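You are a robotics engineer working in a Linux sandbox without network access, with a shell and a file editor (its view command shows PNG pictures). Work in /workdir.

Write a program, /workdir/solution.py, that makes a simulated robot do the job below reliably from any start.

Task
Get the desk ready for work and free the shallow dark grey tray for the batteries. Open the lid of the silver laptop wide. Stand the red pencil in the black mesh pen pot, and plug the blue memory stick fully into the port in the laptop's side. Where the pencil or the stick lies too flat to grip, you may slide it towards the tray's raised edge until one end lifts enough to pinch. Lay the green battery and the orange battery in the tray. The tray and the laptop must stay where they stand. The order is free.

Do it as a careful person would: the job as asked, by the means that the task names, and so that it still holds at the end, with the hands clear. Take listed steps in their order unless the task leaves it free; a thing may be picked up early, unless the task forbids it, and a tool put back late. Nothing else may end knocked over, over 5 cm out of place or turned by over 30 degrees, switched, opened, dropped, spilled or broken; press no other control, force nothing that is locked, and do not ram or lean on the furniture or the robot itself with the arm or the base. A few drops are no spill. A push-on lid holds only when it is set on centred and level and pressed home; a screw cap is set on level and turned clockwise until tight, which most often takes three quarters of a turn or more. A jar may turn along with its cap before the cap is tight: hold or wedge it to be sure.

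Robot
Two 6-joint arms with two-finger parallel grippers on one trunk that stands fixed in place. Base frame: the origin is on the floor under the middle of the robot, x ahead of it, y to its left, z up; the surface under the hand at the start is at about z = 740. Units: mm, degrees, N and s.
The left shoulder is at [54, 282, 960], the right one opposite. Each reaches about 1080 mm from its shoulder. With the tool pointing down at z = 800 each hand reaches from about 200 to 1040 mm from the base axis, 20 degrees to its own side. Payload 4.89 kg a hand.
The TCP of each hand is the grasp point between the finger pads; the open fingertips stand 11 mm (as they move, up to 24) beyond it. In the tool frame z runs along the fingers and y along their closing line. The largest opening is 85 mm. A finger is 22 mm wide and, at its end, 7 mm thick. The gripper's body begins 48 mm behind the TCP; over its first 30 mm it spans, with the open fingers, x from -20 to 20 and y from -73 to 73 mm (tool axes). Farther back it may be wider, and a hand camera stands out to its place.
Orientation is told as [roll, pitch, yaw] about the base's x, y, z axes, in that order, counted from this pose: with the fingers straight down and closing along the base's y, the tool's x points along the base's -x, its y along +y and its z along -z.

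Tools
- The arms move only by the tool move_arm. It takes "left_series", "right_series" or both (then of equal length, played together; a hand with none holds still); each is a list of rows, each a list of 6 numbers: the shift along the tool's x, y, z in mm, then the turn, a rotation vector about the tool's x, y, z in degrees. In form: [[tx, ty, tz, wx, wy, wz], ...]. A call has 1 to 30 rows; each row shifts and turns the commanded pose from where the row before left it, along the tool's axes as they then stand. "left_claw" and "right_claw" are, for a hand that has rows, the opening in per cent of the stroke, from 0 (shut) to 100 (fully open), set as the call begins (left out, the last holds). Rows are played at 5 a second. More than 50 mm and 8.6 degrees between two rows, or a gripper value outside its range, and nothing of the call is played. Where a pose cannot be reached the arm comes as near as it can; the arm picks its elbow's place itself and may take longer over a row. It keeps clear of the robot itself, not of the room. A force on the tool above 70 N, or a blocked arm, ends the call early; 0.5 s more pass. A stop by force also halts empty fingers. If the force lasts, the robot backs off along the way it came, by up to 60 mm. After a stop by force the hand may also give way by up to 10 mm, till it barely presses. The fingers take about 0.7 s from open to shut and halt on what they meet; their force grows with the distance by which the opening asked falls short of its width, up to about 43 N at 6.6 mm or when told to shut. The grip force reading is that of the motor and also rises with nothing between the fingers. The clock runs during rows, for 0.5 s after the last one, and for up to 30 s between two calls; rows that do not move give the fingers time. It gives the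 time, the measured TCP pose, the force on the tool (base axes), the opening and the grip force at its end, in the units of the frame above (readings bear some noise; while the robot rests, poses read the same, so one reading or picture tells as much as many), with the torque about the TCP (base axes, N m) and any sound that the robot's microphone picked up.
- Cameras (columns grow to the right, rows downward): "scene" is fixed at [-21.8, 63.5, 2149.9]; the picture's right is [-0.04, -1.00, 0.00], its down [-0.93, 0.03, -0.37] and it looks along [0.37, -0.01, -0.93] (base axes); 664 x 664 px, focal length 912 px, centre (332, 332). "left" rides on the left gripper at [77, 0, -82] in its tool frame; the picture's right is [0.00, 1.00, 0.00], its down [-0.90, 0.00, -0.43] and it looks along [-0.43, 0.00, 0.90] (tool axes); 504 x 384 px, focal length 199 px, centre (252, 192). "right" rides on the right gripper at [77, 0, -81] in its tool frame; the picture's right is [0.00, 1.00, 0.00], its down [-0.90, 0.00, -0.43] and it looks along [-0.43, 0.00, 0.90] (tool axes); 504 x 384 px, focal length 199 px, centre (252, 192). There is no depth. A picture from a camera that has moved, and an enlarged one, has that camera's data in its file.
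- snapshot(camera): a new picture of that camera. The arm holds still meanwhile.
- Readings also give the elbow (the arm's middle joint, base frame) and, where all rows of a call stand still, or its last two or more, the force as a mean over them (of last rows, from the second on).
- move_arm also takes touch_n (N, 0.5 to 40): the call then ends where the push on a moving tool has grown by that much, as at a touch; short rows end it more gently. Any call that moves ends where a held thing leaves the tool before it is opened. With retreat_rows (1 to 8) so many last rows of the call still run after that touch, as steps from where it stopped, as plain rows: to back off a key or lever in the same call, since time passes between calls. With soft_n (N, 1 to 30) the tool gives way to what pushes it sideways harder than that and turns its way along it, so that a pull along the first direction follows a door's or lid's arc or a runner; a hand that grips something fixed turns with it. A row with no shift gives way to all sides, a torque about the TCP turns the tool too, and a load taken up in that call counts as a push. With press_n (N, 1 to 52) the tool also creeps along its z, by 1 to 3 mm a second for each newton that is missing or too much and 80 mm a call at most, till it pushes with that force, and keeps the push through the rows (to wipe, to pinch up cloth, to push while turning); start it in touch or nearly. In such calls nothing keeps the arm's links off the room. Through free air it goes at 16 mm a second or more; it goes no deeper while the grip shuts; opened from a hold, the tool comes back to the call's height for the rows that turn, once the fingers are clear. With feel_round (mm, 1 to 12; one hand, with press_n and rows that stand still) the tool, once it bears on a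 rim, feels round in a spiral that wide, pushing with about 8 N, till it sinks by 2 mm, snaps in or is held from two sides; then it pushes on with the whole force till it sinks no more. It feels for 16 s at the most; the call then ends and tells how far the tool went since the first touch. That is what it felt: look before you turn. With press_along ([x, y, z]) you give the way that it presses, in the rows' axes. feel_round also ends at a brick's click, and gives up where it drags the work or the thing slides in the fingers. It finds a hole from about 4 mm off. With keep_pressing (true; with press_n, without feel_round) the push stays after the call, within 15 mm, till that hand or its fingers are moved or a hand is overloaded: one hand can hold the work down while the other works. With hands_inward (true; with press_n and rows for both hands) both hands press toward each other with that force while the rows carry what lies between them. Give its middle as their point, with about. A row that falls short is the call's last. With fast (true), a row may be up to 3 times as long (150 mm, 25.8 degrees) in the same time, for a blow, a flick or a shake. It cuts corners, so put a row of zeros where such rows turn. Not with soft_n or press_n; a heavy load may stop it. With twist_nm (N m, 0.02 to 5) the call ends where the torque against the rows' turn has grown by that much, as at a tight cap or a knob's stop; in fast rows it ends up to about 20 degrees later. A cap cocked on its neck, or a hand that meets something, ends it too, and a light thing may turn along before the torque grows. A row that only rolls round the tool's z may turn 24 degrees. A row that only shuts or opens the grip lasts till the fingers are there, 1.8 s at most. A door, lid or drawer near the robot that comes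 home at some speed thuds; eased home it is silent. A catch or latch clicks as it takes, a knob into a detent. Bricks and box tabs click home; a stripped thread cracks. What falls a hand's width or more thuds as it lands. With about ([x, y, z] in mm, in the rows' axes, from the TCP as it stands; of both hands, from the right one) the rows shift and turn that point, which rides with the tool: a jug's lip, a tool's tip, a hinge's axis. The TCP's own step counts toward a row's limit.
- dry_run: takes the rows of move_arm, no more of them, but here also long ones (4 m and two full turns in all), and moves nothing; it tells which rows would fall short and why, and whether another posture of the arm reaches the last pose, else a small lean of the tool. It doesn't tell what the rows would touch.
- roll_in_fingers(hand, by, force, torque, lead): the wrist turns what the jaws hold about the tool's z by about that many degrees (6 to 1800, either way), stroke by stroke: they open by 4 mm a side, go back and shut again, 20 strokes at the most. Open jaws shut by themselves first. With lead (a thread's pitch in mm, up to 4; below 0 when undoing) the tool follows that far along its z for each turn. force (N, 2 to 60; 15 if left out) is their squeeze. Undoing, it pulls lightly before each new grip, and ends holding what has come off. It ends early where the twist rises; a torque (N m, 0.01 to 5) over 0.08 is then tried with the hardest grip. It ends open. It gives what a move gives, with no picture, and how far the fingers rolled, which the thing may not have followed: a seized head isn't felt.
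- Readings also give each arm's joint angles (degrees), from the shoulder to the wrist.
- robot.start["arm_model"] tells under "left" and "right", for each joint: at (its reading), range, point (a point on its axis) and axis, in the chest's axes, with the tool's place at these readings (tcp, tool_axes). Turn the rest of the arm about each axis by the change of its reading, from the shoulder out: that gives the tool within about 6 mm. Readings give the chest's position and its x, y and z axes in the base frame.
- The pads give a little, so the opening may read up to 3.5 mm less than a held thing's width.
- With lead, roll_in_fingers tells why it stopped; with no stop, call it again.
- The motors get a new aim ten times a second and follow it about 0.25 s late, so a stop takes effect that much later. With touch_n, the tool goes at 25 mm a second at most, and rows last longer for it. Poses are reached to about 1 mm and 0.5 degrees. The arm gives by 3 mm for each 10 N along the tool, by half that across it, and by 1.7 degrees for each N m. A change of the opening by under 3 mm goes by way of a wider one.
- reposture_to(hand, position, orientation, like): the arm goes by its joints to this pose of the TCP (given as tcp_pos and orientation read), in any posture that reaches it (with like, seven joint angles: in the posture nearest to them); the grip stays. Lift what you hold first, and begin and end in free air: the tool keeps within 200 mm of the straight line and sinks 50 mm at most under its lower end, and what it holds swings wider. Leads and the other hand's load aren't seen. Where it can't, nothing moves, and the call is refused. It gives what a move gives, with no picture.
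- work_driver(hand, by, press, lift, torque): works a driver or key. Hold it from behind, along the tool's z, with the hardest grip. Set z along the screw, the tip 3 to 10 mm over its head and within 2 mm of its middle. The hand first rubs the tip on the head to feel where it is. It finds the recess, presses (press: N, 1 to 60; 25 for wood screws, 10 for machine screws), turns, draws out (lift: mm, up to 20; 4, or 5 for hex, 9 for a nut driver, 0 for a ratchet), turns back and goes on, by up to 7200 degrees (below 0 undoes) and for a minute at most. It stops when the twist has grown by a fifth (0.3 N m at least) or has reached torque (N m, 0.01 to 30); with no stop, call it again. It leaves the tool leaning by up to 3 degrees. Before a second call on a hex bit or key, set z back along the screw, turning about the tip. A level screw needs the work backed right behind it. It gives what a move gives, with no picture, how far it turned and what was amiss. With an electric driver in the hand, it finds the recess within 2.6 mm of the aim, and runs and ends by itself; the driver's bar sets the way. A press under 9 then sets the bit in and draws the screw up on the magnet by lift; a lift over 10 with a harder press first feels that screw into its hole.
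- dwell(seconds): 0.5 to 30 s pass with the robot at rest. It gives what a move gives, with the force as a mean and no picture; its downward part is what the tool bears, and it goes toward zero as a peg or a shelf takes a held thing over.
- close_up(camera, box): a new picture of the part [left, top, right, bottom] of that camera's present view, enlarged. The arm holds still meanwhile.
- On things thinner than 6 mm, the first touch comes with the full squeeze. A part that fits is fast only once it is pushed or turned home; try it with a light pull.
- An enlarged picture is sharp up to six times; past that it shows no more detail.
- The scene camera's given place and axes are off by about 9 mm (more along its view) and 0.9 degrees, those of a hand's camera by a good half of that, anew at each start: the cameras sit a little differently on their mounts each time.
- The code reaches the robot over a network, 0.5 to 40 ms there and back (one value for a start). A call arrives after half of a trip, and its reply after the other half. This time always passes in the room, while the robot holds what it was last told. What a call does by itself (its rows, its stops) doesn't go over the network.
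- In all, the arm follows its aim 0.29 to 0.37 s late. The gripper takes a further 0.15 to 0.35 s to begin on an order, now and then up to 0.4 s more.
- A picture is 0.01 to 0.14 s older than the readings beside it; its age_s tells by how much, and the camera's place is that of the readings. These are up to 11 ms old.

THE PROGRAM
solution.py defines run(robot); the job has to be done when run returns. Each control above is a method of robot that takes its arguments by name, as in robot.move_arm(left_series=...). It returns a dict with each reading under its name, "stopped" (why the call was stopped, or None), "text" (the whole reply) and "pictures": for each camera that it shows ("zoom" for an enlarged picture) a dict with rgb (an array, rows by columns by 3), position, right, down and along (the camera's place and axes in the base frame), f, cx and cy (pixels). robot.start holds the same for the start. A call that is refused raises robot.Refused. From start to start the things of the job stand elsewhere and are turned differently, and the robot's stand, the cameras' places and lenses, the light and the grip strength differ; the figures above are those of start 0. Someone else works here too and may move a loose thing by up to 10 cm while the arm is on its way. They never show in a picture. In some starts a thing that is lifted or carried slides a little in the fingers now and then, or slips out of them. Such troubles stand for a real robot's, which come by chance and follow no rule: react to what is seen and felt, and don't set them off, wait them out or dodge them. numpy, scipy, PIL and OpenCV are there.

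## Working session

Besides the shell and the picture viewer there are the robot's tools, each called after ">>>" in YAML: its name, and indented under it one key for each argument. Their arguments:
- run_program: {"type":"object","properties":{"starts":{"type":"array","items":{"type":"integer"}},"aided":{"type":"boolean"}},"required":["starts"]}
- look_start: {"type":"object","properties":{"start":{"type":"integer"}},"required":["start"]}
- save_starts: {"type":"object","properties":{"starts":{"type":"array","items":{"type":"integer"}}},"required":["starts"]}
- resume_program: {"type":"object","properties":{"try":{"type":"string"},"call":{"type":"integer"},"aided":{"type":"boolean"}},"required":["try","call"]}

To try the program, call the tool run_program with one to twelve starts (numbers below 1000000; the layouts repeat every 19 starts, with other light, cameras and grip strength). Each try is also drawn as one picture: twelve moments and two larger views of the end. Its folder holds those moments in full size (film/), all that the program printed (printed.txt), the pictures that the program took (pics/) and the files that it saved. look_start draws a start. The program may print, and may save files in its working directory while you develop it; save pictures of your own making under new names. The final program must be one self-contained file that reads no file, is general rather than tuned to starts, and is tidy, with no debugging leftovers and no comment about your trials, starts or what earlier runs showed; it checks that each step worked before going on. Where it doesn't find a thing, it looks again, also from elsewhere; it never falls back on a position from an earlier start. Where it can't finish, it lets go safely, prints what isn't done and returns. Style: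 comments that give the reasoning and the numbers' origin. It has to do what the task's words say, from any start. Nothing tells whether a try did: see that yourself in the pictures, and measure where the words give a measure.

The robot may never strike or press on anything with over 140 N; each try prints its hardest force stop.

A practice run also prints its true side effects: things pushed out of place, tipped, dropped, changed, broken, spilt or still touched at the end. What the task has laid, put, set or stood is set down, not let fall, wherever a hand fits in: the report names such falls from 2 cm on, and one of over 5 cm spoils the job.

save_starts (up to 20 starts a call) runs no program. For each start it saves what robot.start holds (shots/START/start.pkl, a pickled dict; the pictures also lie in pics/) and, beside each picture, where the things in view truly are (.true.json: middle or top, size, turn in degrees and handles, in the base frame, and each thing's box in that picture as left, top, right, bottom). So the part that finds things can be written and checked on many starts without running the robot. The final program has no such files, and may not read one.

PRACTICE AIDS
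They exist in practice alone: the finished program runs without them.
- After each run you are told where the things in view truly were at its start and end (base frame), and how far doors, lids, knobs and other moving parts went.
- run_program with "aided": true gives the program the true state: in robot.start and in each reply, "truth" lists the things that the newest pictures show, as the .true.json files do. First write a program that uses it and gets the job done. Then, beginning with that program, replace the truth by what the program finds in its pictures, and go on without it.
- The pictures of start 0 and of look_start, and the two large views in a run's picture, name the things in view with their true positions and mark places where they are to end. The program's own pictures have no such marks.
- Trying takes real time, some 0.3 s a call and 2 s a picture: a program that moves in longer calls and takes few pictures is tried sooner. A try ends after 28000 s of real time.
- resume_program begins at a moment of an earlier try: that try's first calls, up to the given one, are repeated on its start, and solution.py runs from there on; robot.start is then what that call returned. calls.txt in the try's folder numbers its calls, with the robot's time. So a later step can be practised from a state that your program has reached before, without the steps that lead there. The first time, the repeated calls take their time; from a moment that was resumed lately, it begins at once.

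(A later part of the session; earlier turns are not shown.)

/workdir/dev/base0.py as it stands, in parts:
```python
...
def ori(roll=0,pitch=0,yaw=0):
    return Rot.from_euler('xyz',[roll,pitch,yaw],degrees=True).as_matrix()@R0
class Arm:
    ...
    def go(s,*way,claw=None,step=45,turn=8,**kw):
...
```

>>> run_program:
  starts: [0,10]

```text
start 0: the program ran to its end; ended at 46 s after 49 calls; force stops 0; side effects: none; picture: runs/004_start0/film.png
truly, at the start (base frame, mm): laptop lid middle [490.0, 255.0, 805.0], turned to 24.4 degrees (shut 0.0, open 130.0); pencil middle [391.0, -28.0, 744.0], turned 2.0 degrees; pen pot middle [571.0, -223.0, 789.0], turned 98.0 degrees; memory stick middle [440.0, -121.0, 747.0], turned 90.0 degrees; laptop middle [478.0, 254.0, 746.0], turned 8.0 degrees; rechargeable battery middle [329.0, -323.0, 747.0], turned -123.0 degrees; battery tray top [440.0, -100.0, 744.0], turned -90.0 degrees; rechargeable battery middle [342.0, -167.0, 747.0], turned 154.0 degrees; curved monitor middle [765.0, -121.0, 1043.0], turned to 0.0 degrees (shut -3.0, open 14.0); monitor stand middle [783.0, -118.0, 925.0], turned -89.0 degrees; laptop trackpad middle [412.0, 250.0, 751.0], slid to -0.0 (shut 0.0, open 1.0); battery tray middle [440.0, -100.0, 744.0], turned -90.0 degrees
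truly, at the end (base frame, mm): laptop lid middle [490.0, 255.0, 805.0], turned to 24.4 degrees (shut 0.0, open 130.0); pencil middle [391.0, -28.0, 744.0], turned 2.0 degrees; pen pot middle [571.0, -223.0, 789.0], turned 98.0 degrees; memory stick middle [440.0, -121.0, 747.0], turned 90.0 degrees; laptop middle [478.0, 254.0, 746.0], turned 8.0 degrees; rechargeable battery middle [329.0, -323.0, 747.0], turned -123.0 degrees; battery tray top [440.0, -100.0, 744.0], turned -90.0 degrees; rechargeable battery middle [342.0, -167.0, 747.0], turned 154.0 degrees; battery tray middle [440.0, -100.0, 744.0], turned -90.0 degrees; laptop enter key middle [525.0, 137.0, 751.0], slid to -0.0 (shut 0.0, open 1.0); curved monitor middle [765.0, -121.0, 1043.0], turned to 0.0 degrees (shut -3.0, open 14.0); laptop trackpad middle [412.0, 250.0, 751.0], slid to -0.0 (shut 0.0, open 1.0); left mouse button middle [479.0, -602.0, 768.0], slid to -0.0 (shut 0.0, open 1.0); monitor stand middle [783.0, -118.0, 925.0], turned -89.0 degrees
truly, parts that move: laptop lid turns from 0 (shut) to 130 (open) degrees: 24.4 at the start, 24.4 to 24.4 on the way, 24.4 at the end; curved monitor turns from -3 (shut) to 14 (open) degrees: 0 at the start, 0 to 0 on the way, 0 at the end; laptop trackpad slides from 0 (shut) to 1 (open) mm: -0 at the start, -0 to -0 on the way, -0 at the end; recorder erase button slides from 0 (shut) to 2 (open) mm: -0 at the start, -0 to -0 on the way, -0 at the end; recorder level dial turns from 0 (shut) to 270 (open) degrees: 180 at the start, 180 to 180 on the way, 180 at the end; recorder record button slides from 0 (shut) to 2 (open) mm: -0 at the start, -0 to -0 on the way, -0 at the end; interface line knob turns from 0 (shut) to 270 (open) degrees: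 100 at the start, 100 to 100 on the way, 100 at the end; laptop enter key slides from 0 (shut) to 1 (open) mm: -0 at the start, -0 to -0 on the way, -0 at the end
ght want [ 515.2 -145.   939.4] got [ 515.5 -145.3  939.2] [0.0, 15.2, -10.2] F [0.4, 0.0, -0.3] w 85.4 None [] t 11.4
right want [ 435.6 -161.5  955. ] got [ 436.1 -161.8  955. ] [0.2, 0.1, -80.1] F [-0.6, -0.2, -0.6] w 85.4 None [] t 14.0
right want [501.8 -94.2 942. ] got [501.8 -95.8 942.8] [-20.1, 0.0, -40.2] F [-0.1, -0.1, -0.4] w 85.4 None [] t 15.9
right want [ 386.5 -130.   953. ] got [ 386.9 -128.5  954.5] [0.1, -20.0, 0.1] F [0.2, 0.2, -0.7] w 85.4 None [] t 18.0
right want [ 386.5 -129.   953. ] got [ 387.1 -127.8  953.5] [0.1, -19.8, 0.0] F [-0.4, -1.2, 0.0] w 85.4 None [] t 18.9
right want [ 386.5 -128.   953. ] got [ 386.  -127.   953.6] [0.1, -19.8, 0.0] F [1.1, -0.2, 0.1] w 85.4 None [] t 19.9
right want [ 386.5 -127.   953. ] got [ 386.3 -127.3  953.7] [0.1, -19.8, 0.0] F [-0.2, 0.2, -0.3] w 85.4 None [] t 20.8
right want [ 386.5 -126.   953. ] got [ 386.6 -125.9  953.6] [0.1, -19.8, 0.0] F [-0.1, -0.2, -0.1] w 85.4 None [] t 21.7
right want [ 386.5 -126.   953. ] got [ 386.6 -125.8  953.6] [0.1, -19.8, 0.0] F [0.5, -0.6, 0.9] w 85.4 None [] t 22.6
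right want [ 386.5 -126.   953. ] got [ 386.6 -125.8  953.6] [0.1, -19.8, 0.0] F [-0.8, -0.7, -1.2] w 85.4 None [] t 23.6
right want [ 386.5 -126.   953. ] got [ 386.6 -125.8  953.6] [0.1, -19.8, 0.0] F [-0.3, -0.2, -0.5] w 85.4 None [] t 24.5
right want [ 400. -400. 1150.] got [ 399.3 -400.1 1152.6] [0.3, -0.1, 0.0] F [0.0, -0.7, 0.4] w 85.4 None [] t 26.9
left want [ 430.  -60. 1100.] got [ 430.8  -59.8 1099.4] [0.1, 0.0, 0.0] F [0.9, 0.0, 0.6] w 85.3 None [] t 30.0
left want [ 439.5 -130.  1103.5] got [ 439.4 -128.8 1104.2] [0.1, 0.0, 0.0] F [-1.1, 0.4, -0.5] w 85.3 None [] t 31.1
left want [ 462. -130.  955.] got [ 458.9 -130.1  955.1] [0.0, 0.1, 0.0] F [0.6, -0.8, 0.7] w 85.3 None [] t 32.6
left want [435.6 -98.5 955. ] got [435.7 -99.  955.6] [-0.1, 0.1, 80.0] F [-0.9, -0.2, -0.8] w 85.3 None [] t 35.5
left want [ 501.8 -165.8  942. ] got [ 501.8 -165.4  943.2] [20.0, 0.1, 40.0] F [-0.5, 0.4, 0.3] w 85.3 None [] t 37.5
left want [ 515.2 -145.   939.4] got [ 514.6 -144.   940.4] [0.1, 14.9, -10.2] F [-0.7, 0.0, 0.5] w 85.3 None [] t 39.6
left want [ 435.6 -161.5  955. ] got [ 435.6 -161.   955.1] [0.1, 0.1, -80.0] F [-0.7, -0.1, -0.3] w 85.3 None [] t 42.1
left want [501.8 -94.2 942. ] got [502.4 -93.3 943.7] [-20.2, 0.1, -40.0] F [-0.6, -0.4, 0.3] w 85.3 None [] t 44.1
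left want [ 386.5 -130.   953. ] got [ 386.8 -128.6  953.2] [-0.1, -19.9, -0.1] F [0.1, 0.8, -0.9] w 85.3 None [] t 46.2

start 10: the program ran to its end; ended at 46 s after 49 calls; force stops 0; side effects: none; picture: runs/004_start10/film.png
truly, at the start (base frame, mm): laptop lid middle [490.0, 255.0, 805.0], turned to 24.4 degrees (shut 0.0, open 130.0); pencil middle [399.0, -277.0, 744.0], turned -6.0 degrees; pen pot middle [585.0, -183.0, 789.0], turned -109.0 degrees; memory stick middle [440.0, -121.0, 747.0], turned 90.0 degrees; laptop middle [478.0, 254.0, 746.0], turned 8.0 degrees; rechargeable battery middle [598.0, -262.0, 747.0], turned 74.0 degrees; battery tray top [440.0, -100.0, 744.0], turned -90.0 degrees; rechargeable battery middle [385.0, -212.0, 747.0], turned 4.0 degrees; curved monitor middle [765.0, -121.0, 1043.0], turned to 0.0 degrees (shut -3.0, open 14.0)
truly, at the end (base frame, mm): laptop lid middle [490.0, 255.0, 805.0], turned to 24.4 degrees (shut 0.0, open 130.0); pencil middle [399.0, -277.0, 744.0], turned -6.0 degrees; pen pot middle [585.0, -183.0, 789.0], turned -109.0 degrees; memory stick middle [440.0, -121.0, 747.0], turned 90.0 degrees; laptop middle [478.0, 254.0, 746.0], turned 8.0 degrees; rechargeable battery middle [598.0, -262.0, 747.0], turned 74.0 degrees; battery tray top [440.0, -100.0, 744.0], turned -90.0 degrees; rechargeable battery middle [385.0, -212.0, 747.0], turned 4.0 degrees; battery tray middle [440.0, -100.0, 744.0], turned -90.0 degrees; laptop enter key middle [525.0, 137.0, 751.0], slid to -0.0 (shut 0.0, open 1.0); curved monitor middle [765.0, -121.0, 1043.0], turned to 0.0 degrees (shut -3.0, open 14.0); laptop trackpad middle [412.0, 250.0, 751.0], slid to -0.0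 (shut 0.0, open 1.0); left mouse button middle [479.0, -602.0, 768.0], slid to -0.0 (shut 0.0, open 1.0); monitor stand middle [783.0, -118.0, 925.0], turned -89.0 degrees; drum volume knob middle [381.0, -686.0, 804.0], turned to 180.0 degrees (shut 0.0, open 270.0); drum swing knob middle [437.0, -683.0, 804.0], turned to 90.0 degrees (shut 0.0, open 270.0)
truly, parts that move: laptop lid turns from 0 (shut) to 130 (open) degrees: 24.4 at the start, 24.4 to 24.4 on the way, 24.4 at the end; curved monitor turns from -3 (shut) to 14 (open) degrees: 0 at the start, 0 to 0 on the way, 0 at the end; laptop trackpad slides from 0 (shut) to 1 (open) mm: -0 at the start, -0 to -0 on the way, -0 at the end; recorder erase button slides from 0 (shut) to 2 (open) mm: -0 at the start, -0 to -0 on the way, -0 at the end; recorder level dial turns from 0 (shut) to 270 (open) degrees: 180 at the start, 180 to 180 on the way, 180 at the end; interface line knob turns from 0 (shut) to 270 (open) degrees: 100 at the start, 100 to 100 on the way, 100 at the end; laptop enter key slides from 0 (shut) to 1 (open) mm: -0 at the start, -0 to -0 on the way, -0 at the end; interface output knob turns from 0 (shut) to 270 (open) degrees: 170 at the start, 170 to 170 on the way, 170 at the end
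ight want [ 515.2 -145.   939.4] got [ 515.  -145.8  939.2] [-0.1, 14.9, -10.1] F [-0.1, 0.4, -0.6] w 85.4 None [] t 11.8
right want [ 435.6 -161.5  955. ] got [ 435.  -161.6  955.2] [0.0, 0.1, -80.1] F [-0.6, -0.8, 0.7] w 85.4 None [] t 14.3
right want [501.8 -94.2 942. ] got [500.9 -93.8 941.5] [-19.9, 0.0, -40.0] F [0.0, 0.5, -0.5] w 85.4 None [] t 16.2
right want [ 386.5 -130.   953. ] got [ 386.5 -129.9  955. ] [0.1, -19.9, 0.2] F [0.0, 0.0, -0.2] w 85.4 None [] t 18.3
right want [ 386.5 -129.   953. ] got [ 386.4 -129.1  954.6] [0.0, -19.8, 0.1] F [-0.2, 0.5, -0.3] w 85.4 None [] t 19.2
right want [ 386.5 -128.   953. ] got [ 387.4 -128.8  953.6] [0.0, -19.8, 0.1] F [-0.4, -0.2, 1.1] w 85.4 None [] t 20.1
right want [ 386.5 -127.   953. ] got [ 386.3 -126.9  953.7] [0.0, -19.8, 0.1] F [-1.1, 0.2, -0.7] w 85.4 None [] t 21.0
right want [ 386.5 -126.   953. ] got [ 386.2 -126.9  953.7] [0.0, -19.8, 0.1] F [0.6, -0.4, 0.1] w 85.4 None [] t 21.9
right want [ 386.5 -126.   953. ] got [ 386.2 -126.9  953.7] [0.0, -19.8, 0.1] F [-0.1, 0.0, -0.4] w 85.4 None [] t 22.8
right want [ 386.5 -126.   953. ] got [ 386.2 -126.9  953.7] [0.0, -19.8, 0.1] F [0.1, -0.5, -0.4] w 85.4 None [] t 23.7
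right want [ 386.5 -126.   953. ] got [ 386.2 -126.9  953.7] [0.0, -19.8, 0.1] F [0.6, -0.4, -0.4] w 85.4 None [] t 24.6
right want [ 400. -400. 1150.] got [ 396.3 -400.7 1150.3] [0.3, -0.3, 0.2] F [0.0, -0.3, 0.3] w 85.4 None [] t 26.9
left want [ 430.  -60. 1100.] got [ 429.4  -58.9 1101.1] [0.2, 0.0, 0.0] F [-0.1, -0.1, 0.2] w 85.2 None [] t 29.8
left want [ 439.5 -130.  1103.5] got [ 439.9 -128.6 1104.2] [0.1, 0.0, 0.0] F [0.3, 0.4, 0.6] w 85.2 None [] t 30.8
left want [ 462. -130.  955.] got [ 460.6 -128.7  954.4] [0.0, 0.0, 0.0] F [-0.7, -0.4, -0.5] w 85.2 None [] t 32.3
left want [435.6 -98.5 955. ] got [434.6 -98.1 955.6] [-0.2, 0.1, 79.9] F [0.2, 0.7, -0.1] w 85.2 None [] t 35.2
left want [ 501.8 -165.8  942. ] got [ 503.1 -164.3  942.3] [20.1, -0.1, 40.1] F [0.1, 0.0, -0.4] w 85.2 None [] t 37.1
left want [ 515.2 -145.   939.4] got [ 515.1 -144.6  940.3] [0.0, 14.9, -10.1] F [-0.1, -0.1, 0.2] w 85.2 None [] t 39.2
left want [ 435.6 -161.5  955. ] got [ 435.3 -161.7  955. ] [-0.1, -0.1, -80.1] F [-0.5, 0.4, -0.9] w 85.2 None [] t 41.7
left want [501.8 -94.2 942. ] got [501.3 -93.7 944.4] [-20.1, 0.2, -40.1] F [0.1, -0.3, 1.0] w 85.2 None [] t 43.6
left want [ 386.5 -130.   953. ] got [ 385.8 -130.2  954.7] [-0.1, -19.9, 0.2] F [0.4, -0.1, -0.3] w 85.2 None [] t 45.7
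```

```bash
cd /workdir; cat > dev/an1.py <<'E'
import pickle,numpy as np,sys
sys.path.insert(0,'dev')
from base0 import *
np.set_printoptions(precision=2,suppress=True,linewidth=200)
for run in ['004_start0']:
    log=pickle.load(open(f'runs/{run}/log.pkl','rb'))
    print(log[0]['snap'])
    for e in log:
        h=e['h'];p=np.array(e['rep'][h+'_tcp_pos']);R=ori(*e['rep'][h+'_orientation']);c=e['pic']
        C=np.array([c['right'],c['down'],c['along']]).T
        print(h[0],'cam-read',R.T@(c['position']-p),'cam-cmd',e['cR'].T@(c['position']-e['cp']),'read-cmd',p-e['cp'],'rot read',np.degrees(Rot.from_matrix(R.T@C).as_rotvec()),'rot cmd',np.degrees(Rot.from_matrix(e['cR'].T@C).as_rotvec()), c['position'])
E
python3 dev/an1.py
```

```text
{'stopped': None, 'text': 'taken', 'taken': ''}
r cam-read [ 77.06   1.16 -82.94] cam-cmd [ 77.    0.7 -82.4] read-cmd [ 0.2 -0.6 -0.4] rot read [-19.93 -20.01  88.47] rot cmd [-19.93 -20.16  88.44] [ 362.5 -129.3 1185.9]
r cam-read [ 76.84   1.1  -82.27] cam-cmd [ 76.2   0.5 -83.8] read-cmd [ 0.5 -0.6  1.4] rot read [-19.97 -20.06  88.45] rot cmd [-19.9  -19.98  88.46] [ 385.8 -129.5 1038.8]
r cam-read [ 75.7    0.17 -82.77] cam-cmd [ 75.01   0.34 -82.8 ] read-cmd [ 0.34  0.49 -0.1 ] rot read [-19.98 -19.98  88.41] rot cmd [-19.74 -20.07  88.48] [ 422.2 -172.3 1037.8]
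r cam-read [ 76.37   1.38 -82.42] cam-cmd [ 76.95   1.63 -83.02] read-cmd [-0.48 -0.54  0.47] rot read [-20.   -20.06  88.45] rot cmd [-19.84 -20.07  88.47] [ 460.1 -235.8 1020.6]
r cam-read [ 77.73   0.76 -82.51] cam-cmd [ 77.1    0.73 -82.67] read-cmd [ 0.26 -0.27 -0.19] rot read [-20.02 -20.02  88.43] rot cmd [-19.88 -19.86  88.66] [ 463.1 -135.1 1039.2]
r cam-read [ 78.2    0.31 -82.86] cam-cmd [ 77.68   0.64 -83.  ] read-cmd [ 0.54 -0.29  0.  ] rot read [-20.01 -20.06  88.46] rot cmd [-20.08 -19.85  88.61] [ 422.7  -84.9 1038. ]
r cam-read [ 77.7    0.28 -82.84] cam-cmd [ 76.58  -0.69 -83.25] read-cmd [ 0.02 -1.56  0.77] rot read [-19.92 -20.    88.44] rot cmd [-19.76 -20.06  88.61] [ 461.   -23.7 1020.5]
r cam-read [ 76.67   0.92 -82.6 ] cam-cmd [ 75.81   2.1  -83.91] read-cmd [0.36 1.5  1.52] rot read [-19.93 -19.99  88.47] rot cmd [-20.04 -19.87  88.41] [ 286.6 -127.9 1005.9]
r cam-read [ 76.67   0.94 -82.55] cam-cmd [ 75.67   2.   -83.12] read-cmd [0.56 1.2  0.52] rot read [-19.96 -20.09  88.41] rot cmd [-19.88 -19.85  88.46] [ 287.  -127.  1005.2]
r cam-read [ 76.45   0.94 -82.58] cam-cmd [ 76.45   1.8  -83.61] read-cmd [-0.54  1.    0.62] rot read [-19.95 -20.06  88.43] rot cmd [-19.87 -19.83  88.48] [ 286.1 -126.2 1005.4]
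r cam-read [ 76.45   0.94 -82.58] cam-cmd [ 76.13   0.5  -83.6 ] read-cmd [-0.24 -0.3   0.72] rot read [-19.95 -20.05  88.43] rot cmd [-19.87 -19.82  88.48] [ 286.4 -126.5 1005.5]
r cam-read [ 76.6    1.24 -82.74] cam-cmd [ 76.04   1.2  -83.57] read-cmd [0.06 0.1  0.62] rot read [-19.96 -20.08  88.41] rot cmd [-19.88 -19.85  88.46] [ 286.5 -124.8 1005.5]
r cam-read [ 76.6    1.14 -82.74] cam-cmd [ 76.04   1.2  -83.57] read-cmd [0.06 0.2  0.62] rot read [-19.97 -20.07  88.42] rot cmd [-19.89 -19.84  88.46] [ 286.5 -124.8 1005.5]
r cam-read [ 76.6    1.24 -82.74] cam-cmd [ 76.04   1.3  -83.57] read-cmd [0.06 0.2  0.62] rot read [-19.97 -20.07  88.41] rot cmd [-19.89 -19.84  88.46] [ 286.5 -124.7 1005.5]
r cam-read [ 76.6    1.24 -82.74] cam-cmd [ 76.04   1.3  -83.57] read-cmd [0.06 0.2  0.62] rot read [-19.97 -20.07  88.41] rot cmd [-19.89 -19.84  88.46] [ 286.5 -124.7 1005.5]
l cam-read [ 77.4   -0.26 -80.8 ] cam-cmd [ 77.5   0.8 -81.5] read-cmd [-0.1  1.2  0.7] rot read [-19.98 -20.01  88.47] rot cmd [-20.05 -19.94  88.49] [ 362.  -129.2 1185. ]
l cam-read [ 77.04  -0.3  -80.87] cam-cmd [ 80.   -0.4 -81.1] read-cmd [-3.1 -0.1  0.1] rot read [-20.02 -20.06  88.46] rot cmd [-19.94 -19.98  88.48] [ 382.  -130.4 1036.1]
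l cam-read [ 77.09   0.3  -80.87] cam-cmd [ 77.43   0.21 -81.6 ] read-cmd [ 0.14 -0.51  0.6 ] rot read [-19.94 -20.05  88.48] rot cmd [-19.78 -20.04  88.47] [ 421.9 -174.7 1036.6]
l cam-read [ 77.13  -0.19 -80.8 ] cam-cmd [ 76.75   0.5  -81.94] read-cmd [0.02 0.36 1.17] rot read [-19.97 -20.06  88.43] rot cmd [-19.89 -19.99  88.47] [ 460.7 -236.2 1019.2]
l cam-read [ 76.79  -0.14 -80.56] cam-cmd [ 77.98   0.81 -81.19] read-cmd [-0.64  1.03  1.01] rot read [-19.97 -20.02  88.44] rot cmd [-20.14 -20.03  88.65] [ 461.9 -134.8 1038. ]
l cam-read [ 76.78  -0.26 -81.17] cam-cmd [ 77.13  -0.27 -81.4 ] read-cmd [0.04 0.51 0.1 ] rot read [-19.91 -20.01  88.46] rot cmd [-19.91 -19.86  88.49] [ 421.9  -85.6 1036.4]
l cam-read [ 76.97   0.03 -80.85] cam-cmd [ 76.97   0.75 -82.92] read-cmd [0.62 0.94 1.67] rot read [-19.97 -20.01  88.44] rot cmd [-19.74 -20.08  88.37] [ 461.5  -22.5 1019.7]
l cam-read [ 77.62  -0.32 -80.85] cam-cmd [ 77.15   1.4  -81.1 ] read-cmd [0.26 1.4  0.22] rot read [-20.01 -20.04  88.43] rot cmd [-19.81 -20.09  88.5 ] [ 286.3 -128.6 1002.8]
```

```bash
cd /workdir; cat > dev/an2.py <<'E'
import pickle,numpy as np,sys,cv2
sys.path.insert(0,'dev')
from base0 import *
np.set_printoptions(precision=2,suppress=True,linewidth=200)
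def rect(c,x0,x1,y0,y1,s,z=740):
    X,Y=np.meshgrid(np.arange(x0,x1,s),np.arange(y0,y1,s),indexing='ij')
    d=np.stack([X,Y,np.full(X.shape,z)],-1)-c['position'];w=d@c['along']
    u=c['cx']+c['f']*(d@c['right'])/w-.5;v=c['cy']+c['f']*(d@c['down'])/w-.5
    return cv2.remap(c['rgb'],u.astype('f4'),v.astype('f4'),cv2.INTER_CUBIC)
for run in ['004_start0','004_start10']:
    log=pickle.load(open(f'runs/{run}/log.pkl','rb'))
    ref=None
    for e in log[7:15]:
        g=cv2.cvtColor(rect(e['pic'],380,520,-200,-20,.5),cv2.COLOR_RGB2GRAY).astype('f4')
        if ref is None:ref=g
        _,W=cv2.findTransformECC(ref,g,np.eye(2,3,dtype='f4'),cv2.MOTION_TRANSLATION)
        print(W[::-1,2]*.5,e['pic']['position']-log[7]['pic']['position'])
    ims=[rect(e['pic'],280,680,-380,120,1.) for e in log[:8]]
    if run=='004_start10':
        cv2.imwrite('pics/a.png',np.vstack([np.hstack(ims[:4]),np.hstack(ims[4:])])[:,:,::-1])
E
python3 dev/an2.py
```

```text
[0. 0.] [0. 0. 0.]
[ 0.49 -0.31] [ 0.4  0.9 -0.7]
[ 0.22 -0.13] [-0.5  1.7 -0.5]
[ 0.26 -0.22] [-0.2  1.4 -0.4]
[ 0.45 -0.17] [-0.1  3.1 -0.4]
[ 0.41 -0.21] [-0.1  3.1 -0.4]
[ 0.44 -0.11] [-0.1  3.2 -0.4]
[ 0.42 -0.11] [-0.1  3.2 -0.4]
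[-0. -0.] [0. 0. 0.]
[0.17 0.4 ] [0.  1.1 0. ]
[0.2  0.66] [ 0.9  1.9 -0.9]
[0.35 0.35] [ 0.2  3.7 -0.8]
[0.41 0.32] [ 0.2  3.7 -0.8]
[0.42 0.33] [ 0.2  3.7 -0.8]
[0.43 0.33] [ 0.2  3.7 -0.8]
[0.41 0.33] [ 0.2  3.7 -0.8]
```

View /workdir/pics/a.png

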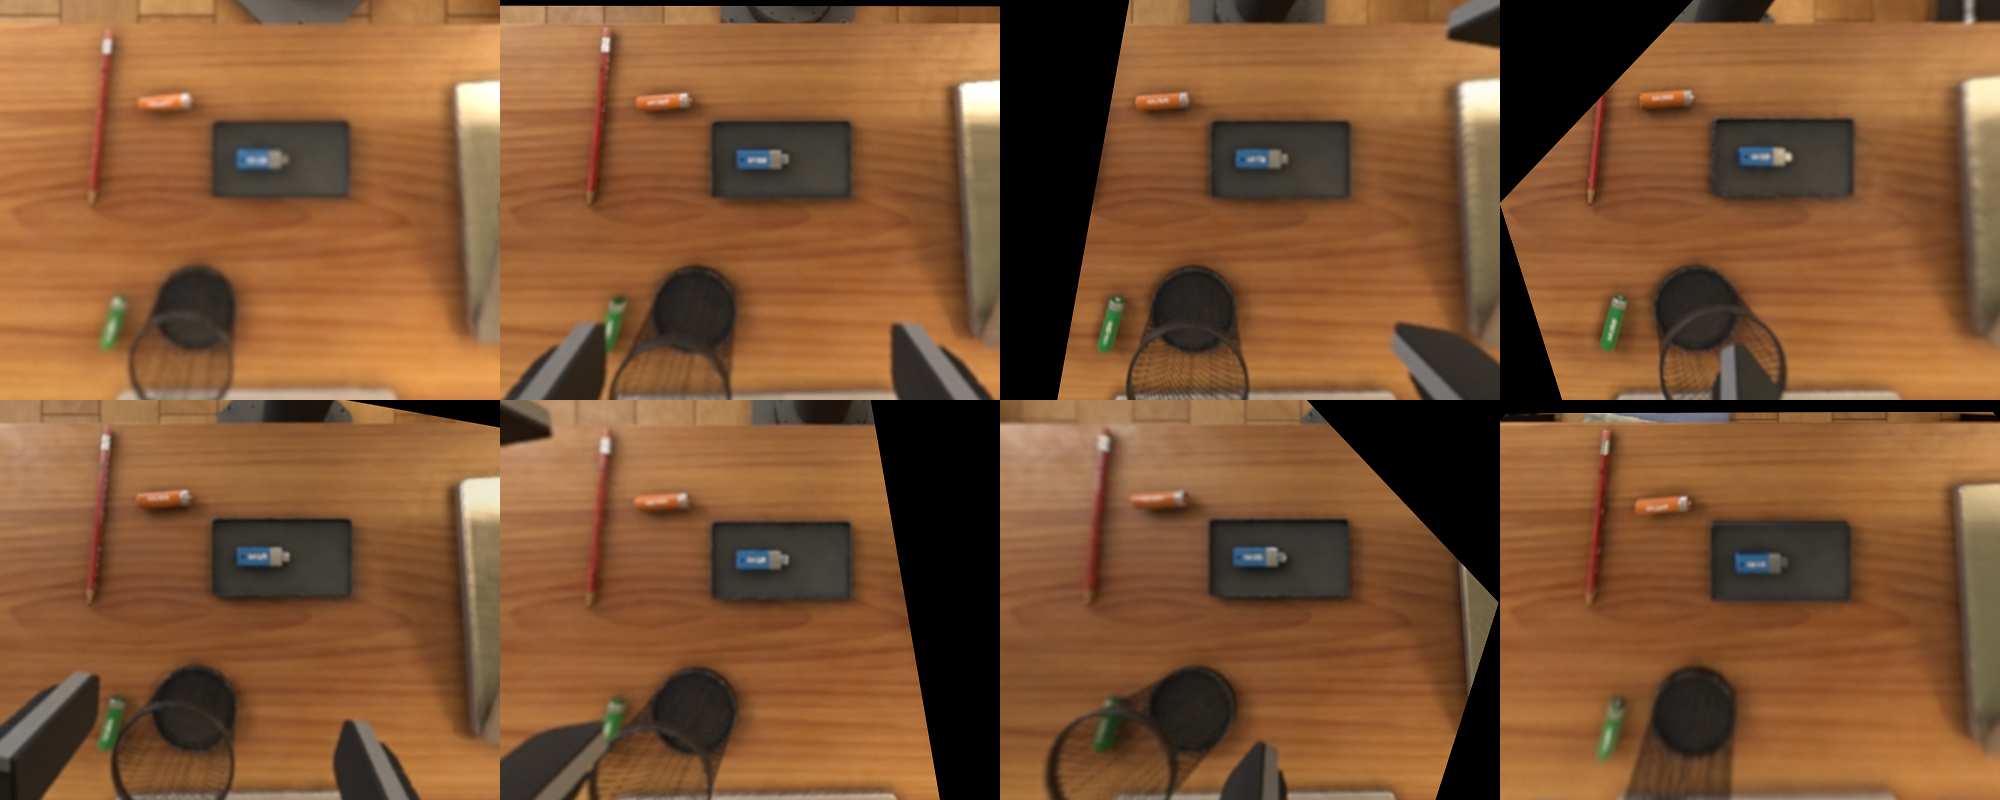

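```bash
cd /workdir; cat > dev/an3.py <<'E'
import pickle,numpy as np,sys,cv2,time
sys.path.insert(0,'dev')
from base0 import *
from scipy.optimize import least_squares
np.set_printoptions(precision=2,suppress=True,linewidth=200)
def cam(c,m):
    C=np.array([c['right'],c['down'],c['along']]).T
    return c['position']+C@m[:3], C@Rot.from_rotvec(np.radians(m[3:])).as_matrix()
def proj(c,m,P):
    p,C=cam(c,m);d=(P-p)@C
    return d[...,:2]/d[...,2:]*c['f']+[c['cx']-OFF,c['cy']-OFF]
OFF=.5
def calib(pics,T,half=150,s=.8):
    m=np.zeros(6)
    ax=np.arange(-half,half,s)
    G=np.stack([*np.meshgrid(T[0]+ax,T[1]+ax),np.full((len(ax),)*2,742.)],-1)
    for it in range(2):
        ims=[];oks=[]
        for c in pics:
            uv=proj(c,m,G).astype('f4')
            g=cv2.remap(np.log(c['rgb'].astype('f4').mean(2)+15),uv[...,0],uv[...,1],cv2.INTER_CUBIC,borderMode=cv2.BORDER_REPLICATE)
            g=cv2.GaussianBlur(g,(0,0),1.2)-cv2.GaussianBlur(g,(0,0),8)
            g/=np.sqrt(cv2.GaussianBlur(g*g,(0,0),10)+.02**2)
            ims.append(np.clip(128+45*g,0,255).astype('u1'))
            v=(uv[...,1]-c['cy'])/c['f']
            oks.append(cv2.erode(((uv[...,0]>0)&(uv[...,0]<503)&(uv[...,1]>0)&(uv[...,1]<383)&(v<.13)).astype('u1'),np.ones((21,21))))
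        pts=cv2.goodFeaturesToTrack(ims[0],250,.03,10,mask=oks[0],blockSize=11)
        obs=np.zeros((len(pics),len(pts),2));W=np.zeros((len(pics),len(pts)))
        for i,c in enumerate(pics):
            lk=dict(winSize=(25,25),maxLevel=2 if it==0 else 0)
            q,st,err=cv2.calcOpticalFlowPyrLK(ims[0],ims[i],pts,None,**lk)
            b,st2,_=cv2.calcOpticalFlowPyrLK(ims[i],ims[0],q,None,**lk)
            q=q[:,0];qi=np.clip(q.round().astype(int),0,len(ax)-1)
            W[i]=(st[:,0]&st2[:,0]&(np.linalg.norm(b-pts,axis=2)[:,0]<.5)&oks[i][qi[:,1],qi[:,0]]&(err[:,0]<16))
            P=np.c_[T[0]-half+q[:,0]*s,T[1]-half+q[:,1]*s,np.full(len(q),742.)]
            obs[i]=proj(c,m,P)
        keep=W.sum(0)>=3;obs=obs[:,keep];W=W[:,keep]
        def res(x,ret=False):
            O=[];D=[]
            for c,uv in zip(pics,obs):
                p,C=cam(c,x);d=np.c_[(uv-[c['cx']-OFF,c['cy']-OFF])/c['f'],np.ones(len(uv))]@C.T
                O.append(p);D.append(d/np.linalg.norm(d,axis=1,keepdims=True))
            O=np.array(O)[:,None];D=np.array(D)
            A=(np.eye(3)-D[...,None]*D[...,None,:])*W[...,None,None]
            X=np.linalg.solve(A.sum(0)+1e-9*np.eye(3),(A@O[...,None]).sum(0))[...,0]
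            r=(A@(X-O)[...,None])[...,0]
            if ret:return X,np.linalg.norm(r,axis=2)
            return np.r_[r[W>0].ravel(),x[:3]*.03,x[3:]*.3]
        m=least_squares(res,m,loss='cauchy',f_scale=.25).x
        X,r=res(m,True)
    z=X[:,2];z=z[abs(z-741)<5]
    return m,len(X),np.median(r[W>0]),np.median(z)
if __name__=='__main__':
  for run in ['004_start0','004_start10']:
    log=pickle.load(open(f'runs/{run}/log.pkl','rb'))
    for b in (0,15):
        for sel in ([1,2,3,4,5,6,7],[1,2,3,4,5,6,7,0],[1,2,5],[1,3,6],[1,3,6,4,7],[1,2,5,4,7]):
            t=time.time();print(run,b,sel,*calib([log[b+i]['pic'] for i in sel],[450,-130]),round(time.time()-t,1))
E
python3 dev/an3.py
```

```text
004_start0 0 [1, 2, 3, 4, 5, 6, 7] [-1.7  -3.6   3.5   0.03 -0.66  0.4 ] 90 0.2815276014628801 741.1578044556201 0.7
004_start0 0 [1, 2, 3, 4, 5, 6, 7, 0] [-2.39 -0.94 -8.32 -0.12 -0.55  0.41] 148 0.29867884713967474 741.0738463483442 0.7
004_start0 0 [1, 2, 5] [0. 0. 0. 0. 0. 0.] 0 nan nan 0.3
numpy/_core/fromnumeric.py:3860: RuntimeWarning: Mean of empty slice.
  return _methods._mean(a, axis=axis, dtype=dtype,
numpy/_core/_methods.py:144: RuntimeWarning: invalid value encountered in scalar divide
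  ret = ret.dtype.type(ret / rcount)
Traceback (most recent call last):
  File "/workdir/dev/an3.py", line 58, in <module>
    t=time.time();print(run,b,sel,*calib([log[b+i]['pic'] for i in sel],[450,-130]),round(time.time()-t,1))
                                   ~~~~~^^^^^^^^^^^^^^^^^^^^^^^^^^^^^^^^^^^^^^^^^^^
  File "/workdir/dev/an3.py", line 28, in calib
    obs=np.zeros((len(pics),len(pts),2));W=np.zeros((len(pics),len(pts)))
                            ~~~^^^^^
TypeError: object of type 'NoneType' has no len()
```

```bash
cd /workdir; sed -i "s/np.ones((21,21))/np.ones((21,21),'u1')/" dev/an3.py; python3 dev/an3.py 2>&1 | tail -30
```

```text
numpy/_core/fromnumeric.py:3860: RuntimeWarning: Mean of empty slice.
  return _methods._mean(a, axis=axis, dtype=dtype,
numpy/_core/_methods.py:144: RuntimeWarning: invalid value encountered in scalar divide
  ret = ret.dtype.type(ret / rcount)
004_start0 0 [1, 2, 3, 4, 5, 6, 7] [-1.7  -3.6   3.5   0.03 -0.66  0.4 ] 90 0.2815276014628801 741.1578044556201 0.7
004_start0 0 [1, 2, 3, 4, 5, 6, 7, 0] [-2.39 -0.94 -8.32 -0.12 -0.55  0.41] 148 0.29867884713967474 741.0738463483442 0.7
004_start0 0 [1, 2, 5] [0. 0. 0. 0. 0. 0.] 0 nan nan 0.3
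Traceback (most recent call last):
  File "/workdir/dev/an3.py", line 58, in <module>
    t=time.time();print(run,b,sel,*calib([log[b+i]['pic'] for i in sel],[450,-130]),round(time.time()-t,1))
                                   ~~~~~^^^^^^^^^^^^^^^^^^^^^^^^^^^^^^^^^^^^^^^^^^^
  File "/workdir/dev/an3.py", line 28, in calib
    obs=np.zeros((len(pics),len(pts),2));W=np.zeros((len(pics),len(pts)))
                            ~~~^^^^^
TypeError: object of type 'NoneType' has no len()
```

```bash
cd /workdir; python3 - <<'E'
import re
s=open('dev/an3.py').read()
s=s.replace("        keep=W.sum(0)>=3;","        if DBG: print(W.sum(1),len(pts));cv2.imwrite('pics/a.png',np.hstack([ims[i]*(oks[i]>0) for i in (0,1,2,4)]))\n        keep=W.sum(0)>=3;").replace("OFF=.5","OFF=.5;DBG=0")
open('dev/an3.py','w').write(s)
E
python3 - <<'E'
import sys;sys.path.insert(0,'dev')
import an3,pickle
an3.DBG=1
log=pickle.load(open(f'runs/004_start0/log.pkl','rb'))
print(an3.calib([log[i]['pic'] for i in range(1,8)],[450,-130]))
E
```

```text
[148.  87.  61.  92.  82.  61.  85.] 148
[138.  73.  57.  87.  76.  62.  81.] 138
(array([-1.7 , -3.6 ,  3.5 ,  0.03, -0.66,  0.4 ]), 90, np.float64(0.2815276014628801), np.float64(741.1578044556201))
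```

View /workdir/pics/a.png

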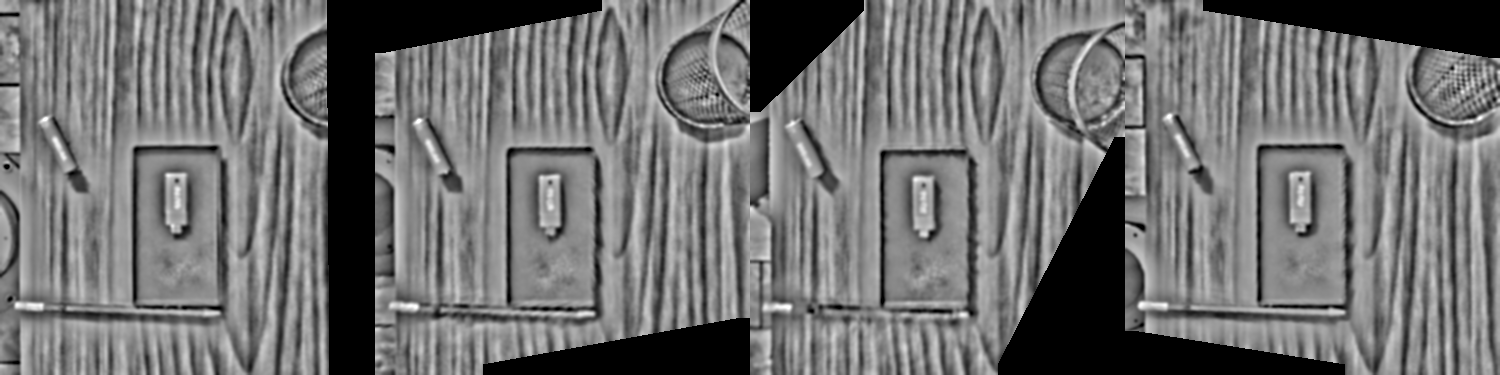

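```bash
cd /workdir; cat > dev/an4.py <<'E'
import pickle,numpy as np,sys,cv2,time
sys.path.insert(0,'dev')
from base0 import *
np.set_printoptions(precision=2,suppress=True,linewidth=200)
OFF=.5
def cam(c,m):
    C=np.array([c['right'],c['down'],c['along']]).T
    return c['position']+C@m[:3], C@Rot.from_rotvec(np.radians(m[3:6])).as_matrix()
def proj(c,m,P):
    p,C=cam(c,m);d=(P-p)@C
    return d[...,:2]/d[...,2:]*c['f']+[c['cx']-OFF,c['cy']-OFF]
def unproj(c,m,uv,z):
    p,C=cam(c,m);d=np.concatenate([(uv-[c['cx']-OFF,c['cy']-OFF])/c['f'],np.ones(uv.shape[:-1]+(1,))],-1)@C.T
    return p+d*((z-p[2])/d[...,2:])
def calib(pics,T,half=170,hprior=5,dbg=False):
    m=np.zeros(7);prior=1/np.array([4,4,4,.5,.5,.5,hprior])**2
    logs=[np.log(c['rgb'].astype('f4')[...,1]+15) for c in pics]
    for sig,n in ((6,4),(3,4),(1.5,5)):
        s=max(1.,sig/2);ax=np.arange(-half,half,s);N=len(ax)
        B=lambda g,k:cv2.GaussianBlur(g,(0,0),k/s)
        for it in range(n):
            G=np.stack([*np.meshgrid(T[0]+ax,T[1]+ax),np.full((N,N),740.+m[6])],-1)
            I=[];J=[];W=[]
            for c,lg in zip(pics,logs):
                uv=proj(c,m,G);u=uv.astype('f4')
                g=cv2.remap(lg,u[...,0],u[...,1],cv2.INTER_LINEAR,borderMode=cv2.BORDER_REPLICATE)
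                g=B(g,sig)-B(g,sig*3.5);g/=np.sqrt(B(g*g,sig*5)+.01**2)
                ok=(u[...,0]>0)&(u[...,0]<503)&(u[...,1]>0)&(u[...,1]<383)&((u[...,1]-c['cy'])/c['f']<.14)
                gy,gx=np.gradient(g,s)
                js=[];Gs=cv2.resize(G,(24,24));uvs=proj(c,m,Gs)
                for k in range(7):
                    e=np.eye(7)[k]*.01
                    d=(unproj(c,m,proj(c,m+e,Gs+[0,0,e[6]]),740+m[6])-Gs)/.01
                    d=cv2.resize(d.astype('f4'),(N,N));js.append(gx*d[...,0]+gy*d[...,1])
                I.append(g);J.append(np.stack(js,-1));W.append(np.clip(B(ok.astype('f4'),sig*3)*4-3,0,1))
            I,J,W=np.array(I),np.array(J),np.array(W)+1e-6
            w=W
            for _ in range(2):
                r=I-(I*w).sum(0)/w.sum(0)
                w=W/(1+np.array([B(x*x,sig*3) for x in r])/(.15 if sig>2 else .05))**2
            r=I-(I*w).sum(0)/w.sum(0);J=J-(J*w[...,None]).sum(0)/w.sum(0)[...,None]
            Jw=(J*w[...,None]).reshape(-1,7);k=(s/(4*sig))**2/.05
            H=k*Jw.T.astype('f8')@J.reshape(-1,7)+np.diag(prior)
            m=m-1.3*np.linalg.solve(H,k*Jw.T@r.ravel()+prior*m)
            if dbg:print(sig,m)
    if dbg:cv2.imwrite('pics/a.png',np.hstack([np.hstack([128+40*I[i],w[i]*255]) for i in (0,1)]).clip(0,255).astype('u1'))
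    return m,round(float((w.sum()/W.sum())),2),np.sqrt(np.diag(np.linalg.inv(H)))
if __name__=='__main__':
  for run in ['004_start0','004_start10']:
    log=pickle.load(open(f'runs/{run}/log.pkl','rb'))
    for b in (0,15):
        for sel in ([1,2,3,4,5,6,7],[1,2,5,0],[1,3,6,4,7],[2,3,6,4],[2,5,4,7]):
            t=time.time();print(run,b,sel,*calib([log[b+i]['pic'] for i in sel],[470,-130]),round(time.time()-t,1))
E
python3 dev/an4.py
```

```text
004_start0 0 [1, 2, 3, 4, 5, 6, 7] [-2.   -3.16  3.36  0.04 -0.66  0.55  1.07] 0.48 [0.07 0.07 0.1  0.01 0.01 0.02 0.04] 3.7
004_start0 0 [1, 2, 5, 0] [ -2.46   7.35 -25.78  -0.12  -0.54   0.41  20.17] 0.56 [0.09 0.14 0.42 0.01 0.02 0.03 0.33] 1.2
004_start0 0 [1, 3, 6, 4, 7] [-0.52 -3.31  4.27  0.09 -0.94  0.62  0.98] 0.48 [0.15 0.1  0.14 0.01 0.03 0.02 0.04] 2.0
004_start0 0 [2, 3, 6, 4] [-1.75 -3.37  4.35  0.12 -0.66  0.54  1.72] 0.53 [0.11 0.13 0.22 0.02 0.02 0.03 0.15] 1.5
004_start0 0 [2, 5, 4, 7] [-1.96 -2.66  1.67  0.06 -0.68  0.58  0.79] 0.52 [0.09 0.09 0.12 0.01 0.02 0.03 0.05] 1.4
004_start0 15 [1, 2, 3, 4, 5, 6, 7] [ 4.41  1.   -5.72 -0.07  0.58  0.13 -0.76] 0.48 [0.09 0.08 0.11 0.01 0.02 0.02 0.04] 3.0
004_start0 15 [1, 2, 5, 0] [ 3.96  0.76 -7.39 -0.23  0.64  0.19  1.87] 0.53 [0.1  0.14 0.43 0.01 0.02 0.03 0.34] 1.4
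004_start0 15 [1, 3, 6, 4, 7] [ 4.33  1.68 -6.93 -0.04  0.63  0.02 -0.76] 0.48 [0.16 0.11 0.14 0.02 0.03 0.03 0.05] 1.4
004_start0 15 [2, 3, 6, 4] [ 4.42  1.36 -6.15 -0.05  0.56  0.15 -0.6 ] 0.54 [0.15 0.13 0.22 0.02 0.03 0.03 0.14] 1.2
004_start0 15 [2, 5, 4, 7] [ 5.12  1.81 -7.2  -0.04  0.4   0.35 -0.63] 0.5 [0.12 0.09 0.15 0.01 0.02 0.03 0.05] 1.3
004_start10 0 [1, 2, 3, 4, 5, 6, 7] [ 0.34  4.11 -5.55  0.12 -0.22  0.2   0.7 ] 0.42 [0.09 0.08 0.11 0.01 0.02 0.02 0.04] 3.0
004_start10 0 [1, 2, 5, 0] [  0.19  -3.87  13.99   0.11  -0.24   0.34 -10.49] 0.46 [0.12 0.14 0.41 0.01 0.02 0.03 0.34] 1.6
004_start10 0 [1, 3, 6, 4, 7] [-0.46  1.92 -2.58 -0.02 -0.03  0.08  0.53] 0.42 [0.17 0.1  0.13 0.01 0.03 0.03 0.05] 2.0
004_start10 0 [2, 3, 6, 4] [ 0.21  4.96 -6.81  0.22 -0.06 -0.24  1.42] 0.48 [0.13 0.13 0.23 0.02 0.02 0.03 0.16] 1.4
004_start10 0 [2, 5, 4, 7] [ 0.37  4.75 -6.97  0.15 -0.25  0.27  0.71] 0.45 [0.11 0.1  0.13 0.01 0.02 0.03 0.05] 2.0
004_start10 15 [1, 2, 3, 4, 5, 6, 7] [ 1.97  4.21 -5.8  -0.04 -0.01  0.22 -0.49] 0.43 [0.09 0.08 0.11 0.01 0.02 0.02 0.04] 3.5
004_start10 15 [1, 2, 5, 0] [ 1.11  2.6  -4.04 -0.21  0.13  0.26  0.64] 0.49 [0.15 0.14 0.41 0.01 0.02 0.03 0.35] 1.9
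004_start10 15 [1, 3, 6, 4, 7] [ 2.27  3.26 -5.13 -0.11 -0.    0.07 -0.68] 0.43 [0.16 0.1  0.14 0.01 0.03 0.03 0.05] 1.6
004_start10 15 [2, 3, 6, 4] [ 1.59  4.18 -5.93 -0.02  0.13  0.03 -0.07] 0.5 [0.13 0.13 0.23 0.02 0.02 0.03 0.16] 1.1
004_start10 15 [2, 5, 4, 7] [ 1.4   4.02 -5.41 -0.06  0.14  0.04 -0.67] 0.48 [0.12 0.1  0.15 0.01 0.02 0.03 0.05] 1.7
```

```bash
cd /workdir; cat > dev/an5.py <<'E'
import pickle,numpy as np,json
np.set_printoptions(precision=1,suppress=True,linewidth=200)
def off(s):
    for c in ['scene','left','right']:
        for t in json.load(open(f'shots/{s}/pics/000_{c}.true.json'))['things']:
            if t['name']=='laptop':return np.array(t['centre'])-[478,254,746]
def tri(obs):
    A=0;b=0
    for s,u,v in obs:
        c=pickle.load(open(f'shots/{s}/start.pkl','rb'))['pictures']['scene']
        d=c['along']+c['right']*(u-c['cx'])/c['f']+c['down']*(v-c['cy'])/c['f'];d/=np.linalg.norm(d)
        M=np.eye(3)-np.outer(d,d);A=A+M;b=b+M@(c['position']-off(s))
    return np.linalg.solve(A,b)
print('top left',tri([(0,100,38),(15,92,54),(3,292,15),(12,375,5),(2,584,634),(11,207,645)]))
print('bottom left',tri([(1,197,233),(7,241,115),(10,256,119),(12,352,180),(14,524,296),(16,288,576),(11,260,604),(2,484,549)]))
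print('stand front left',tri([(0,371,266),(7,406,218),(10,417,235),(16,228,376),(11,167,409)]))
print('stand front right',tri([(0,529,260),(7,541,266),(10,548,297),(16,166,240),(11,83,278)]))
print('mat corner',tri([(7,583,475),(12,461,575),(16,293,85),(15,567,502)]))
print('desk corner',tri([(12,143,205),(3,110,228),(4,177,122),(16,578,638),(11,597,629)]))
E
python3 dev/an5.py
```

```text
top left [ 716.   345.6 1267.5]
bottom left [700.9 349.2 856.3]
stand front left [672.8   0.6 752. ]
stand front right [ 670.1 -263.3  756.9]
mat corner [ 343.5 -426.1  744.7]
desk corner [306.9 683.4 731.8]
```

```bash
cd /workdir; cat > dev/an6.py <<'E'
import sys;sys.path.insert(0,'dev')
from an4 import *
for run in ['004_start0','004_start10']:
    log=pickle.load(open(f'runs/{run}/log.pkl','rb'))
    for b in (0,15):
        pics=[]
        for e in log[b:b+8]:
            h=e['h'];p=np.array(e['rep'][h+'_tcp_pos']);R=ori(*e['rep'][h+'_orientation']);c=dict(e['pic'])
            q=p+R@[77,0,-81.7];print(c['position']-q,end=' ');c['position']=q;pics.append(c)
        print()
        for sel in ([1,2,3,4,5,6,7],[1,3,6,4,7],[2,3,6,4],[2,5,4,7]):
            t=time.time();print(run,b,sel,*calib([pics[i] for i in sel],[470,-130])[:2])
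E
python3 dev/an6.py
```

```text
[-0.06  1.16  1.23] [0.16 1.1  0.57] [0.06 1.32 1.07] [-0.19  1.21  1.14] [-0.35  0.83  0.97] [0.09 1.24 1.17] [-0.11  0.95  0.98] [-0.    0.92  0.96] 
004_start0 0 [1, 2, 3, 4, 5, 6, 7] [-1.69 -3.77  5.43  0.09 -0.76  0.72 -0.41] 0.47
004_start0 0 [1, 3, 6, 4, 7] [ 0.48 -3.3   4.98  0.16 -1.17  0.8  -0.44] 0.46
004_start0 0 [2, 3, 6, 4] [-1.32 -4.06  6.72  0.16 -0.82  0.79 -0.38] 0.51
004_start0 0 [2, 5, 4, 7] [-1.87 -3.72  4.78  0.09 -0.73  0.72 -0.67] 0.52
[-0.4  -0.26 -0.9 ] [-0.04 -0.3  -0.83] [-0.31 -0.04 -0.83] [-0.18  0.01 -0.91] [-0.12 -0.12 -1.15] [-0.21 -0.26 -0.53] [-0.15 -0.22 -0.81] [-0.29 -0.32 -1.01] 
004_start0 15 [1, 2, 3, 4, 5, 6, 7] [ 4.21  1.97 -7.91 -0.04  0.65  0.08  0.43] 0.48
004_start0 15 [1, 3, 6, 4, 7] [ 4.32  2.58 -9.02 -0.05  0.64  0.02  0.6 ] 0.48
004_start0 15 [2, 3, 6, 4] [ 4.46  2.06 -7.72 -0.04  0.58  0.12  0.22] 0.54
004_start0 15 [2, 5, 4, 7] [ 4.41  2.27 -8.55 -0.02  0.59  0.16  0.5 ] 0.52
[-0.8  -0.84  1.1 ] [-0.64 -0.9   0.67] [-1.04 -0.98  1.27] [-0.84 -0.67  1.28] [-0.75 -0.91  1.25] [-1.19 -0.81  1.37] [-0.99 -0.9   1.18] [-0.89 -1.11  1.09] 
004_start10 0 [1, 2, 3, 4, 5, 6, 7] [ 0.19  4.32 -4.66  0.14 -0.19  0.13 -0.23] 0.41
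004_start10 0 [1, 3, 6, 4, 7] [-0.87  2.58 -1.96  0.02  0.04  0.04 -0.28] 0.42
004_start10 0 [2, 3, 6, 4] [ 0.05  4.72 -5.75  0.18 -0.02 -0.32  0.78] 0.48
004_start10 0 [2, 5, 4, 7] [ 0.2   5.13 -6.46  0.18 -0.2   0.19 -0.12] 0.45
[ 0.5  -0.06 -1.1 ] [ 0.9 -0.2 -1. ] [ 0.36 -0.18 -0.93] [ 0.52 -0.04 -0.99] [ 0.28 -0.37 -0.95] [ 0.32 -0.42 -0.77] [ 0.31 -0.1  -0.69] [ 0.51  0.11 -1.11] 
004_start10 15 [1, 2, 3, 4, 5, 6, 7] [ 1.73  5.22 -7.52 -0.    0.05  0.16  0.28] 0.43
004_start10 15 [1, 3, 6, 4, 7] [ 2.49  4.11 -6.97 -0.07 -0.1   0.1   0.07] 0.42
004_start10 15 [2, 3, 6, 4] [ 1.4   5.13 -8.23 -0.01  0.14  0.02  1.65] 0.49
004_start10 15 [2, 5, 4, 7] [ 1.12  4.42 -6.46 -0.04  0.19  0.04  0.02] 0.48
```

```bash
cd /workdir; cat dev/base0.py > solution.py; cat >> solution.py <<'E'
def aim(z,x):
    z=np.array(z,float);z/=np.linalg.norm(z);x=np.array(x,float);x-=z*(x@z);x/=np.linalg.norm(x)
    return np.array([x,np.cross(z,x),z]).T
def run(robot):
    A=Arm(robot,'right');L=Arm(robot,'left')
    T={t['name']:t for t in robot.start['truth']}
    piv=np.array(T['laptop lid']['pivot']);f=np.array([np.cos(.07),np.sin(.07),0]);Z=np.array([0,0,1.])
    def at(r,th,lift=0):
        t=np.radians(th);return piv+r*(-np.cos(t)*f+np.sin(t)*Z)
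    L.go(([380,650,1150],None))
    e=np.radians(40);R=aim(np.cos(e)*f-np.sin(e)*Z,-Z)
    tip=lambda P:P-24.5*R[:,2]
    A.go(([350,100,1100],None),(tip(at(290,20))+[0,0,120],R),(tip(at(280,18)),R),claw=0)
    print(A.rep['right_joint angles'])
    robot.snapshot(camera='right');robot.snapshot(camera='scene')
    A.go((tip(at(222,18)),R),touch_n=5)
    for a,b in ((18,30),(30,50),(50,80),(80,100),(100,108),(108,112),(112,116),(116,120)):
        A.go(*[(tip(at(222,t)),R) for t in np.linspace(a,b,5)[1:]],(tip(at(222,b)),R),touch_n=12)
        r=robot.snapshot(camera='scene')
        print(b,[t['now'] for t in r['truth'] if t['name']=='laptop lid'],[t['centre'] for t in r['truth'] if t['name']=='laptop'])
        if A.rep['stopped']:break
    robot.snapshot(camera='right')
    A.go((A.p-60*f,None))
    r=robot.snapshot(camera='scene')
    print([t['now'] for t in r['truth'] if t['name']=='laptop lid'])
E
```

```text
(no output)
```

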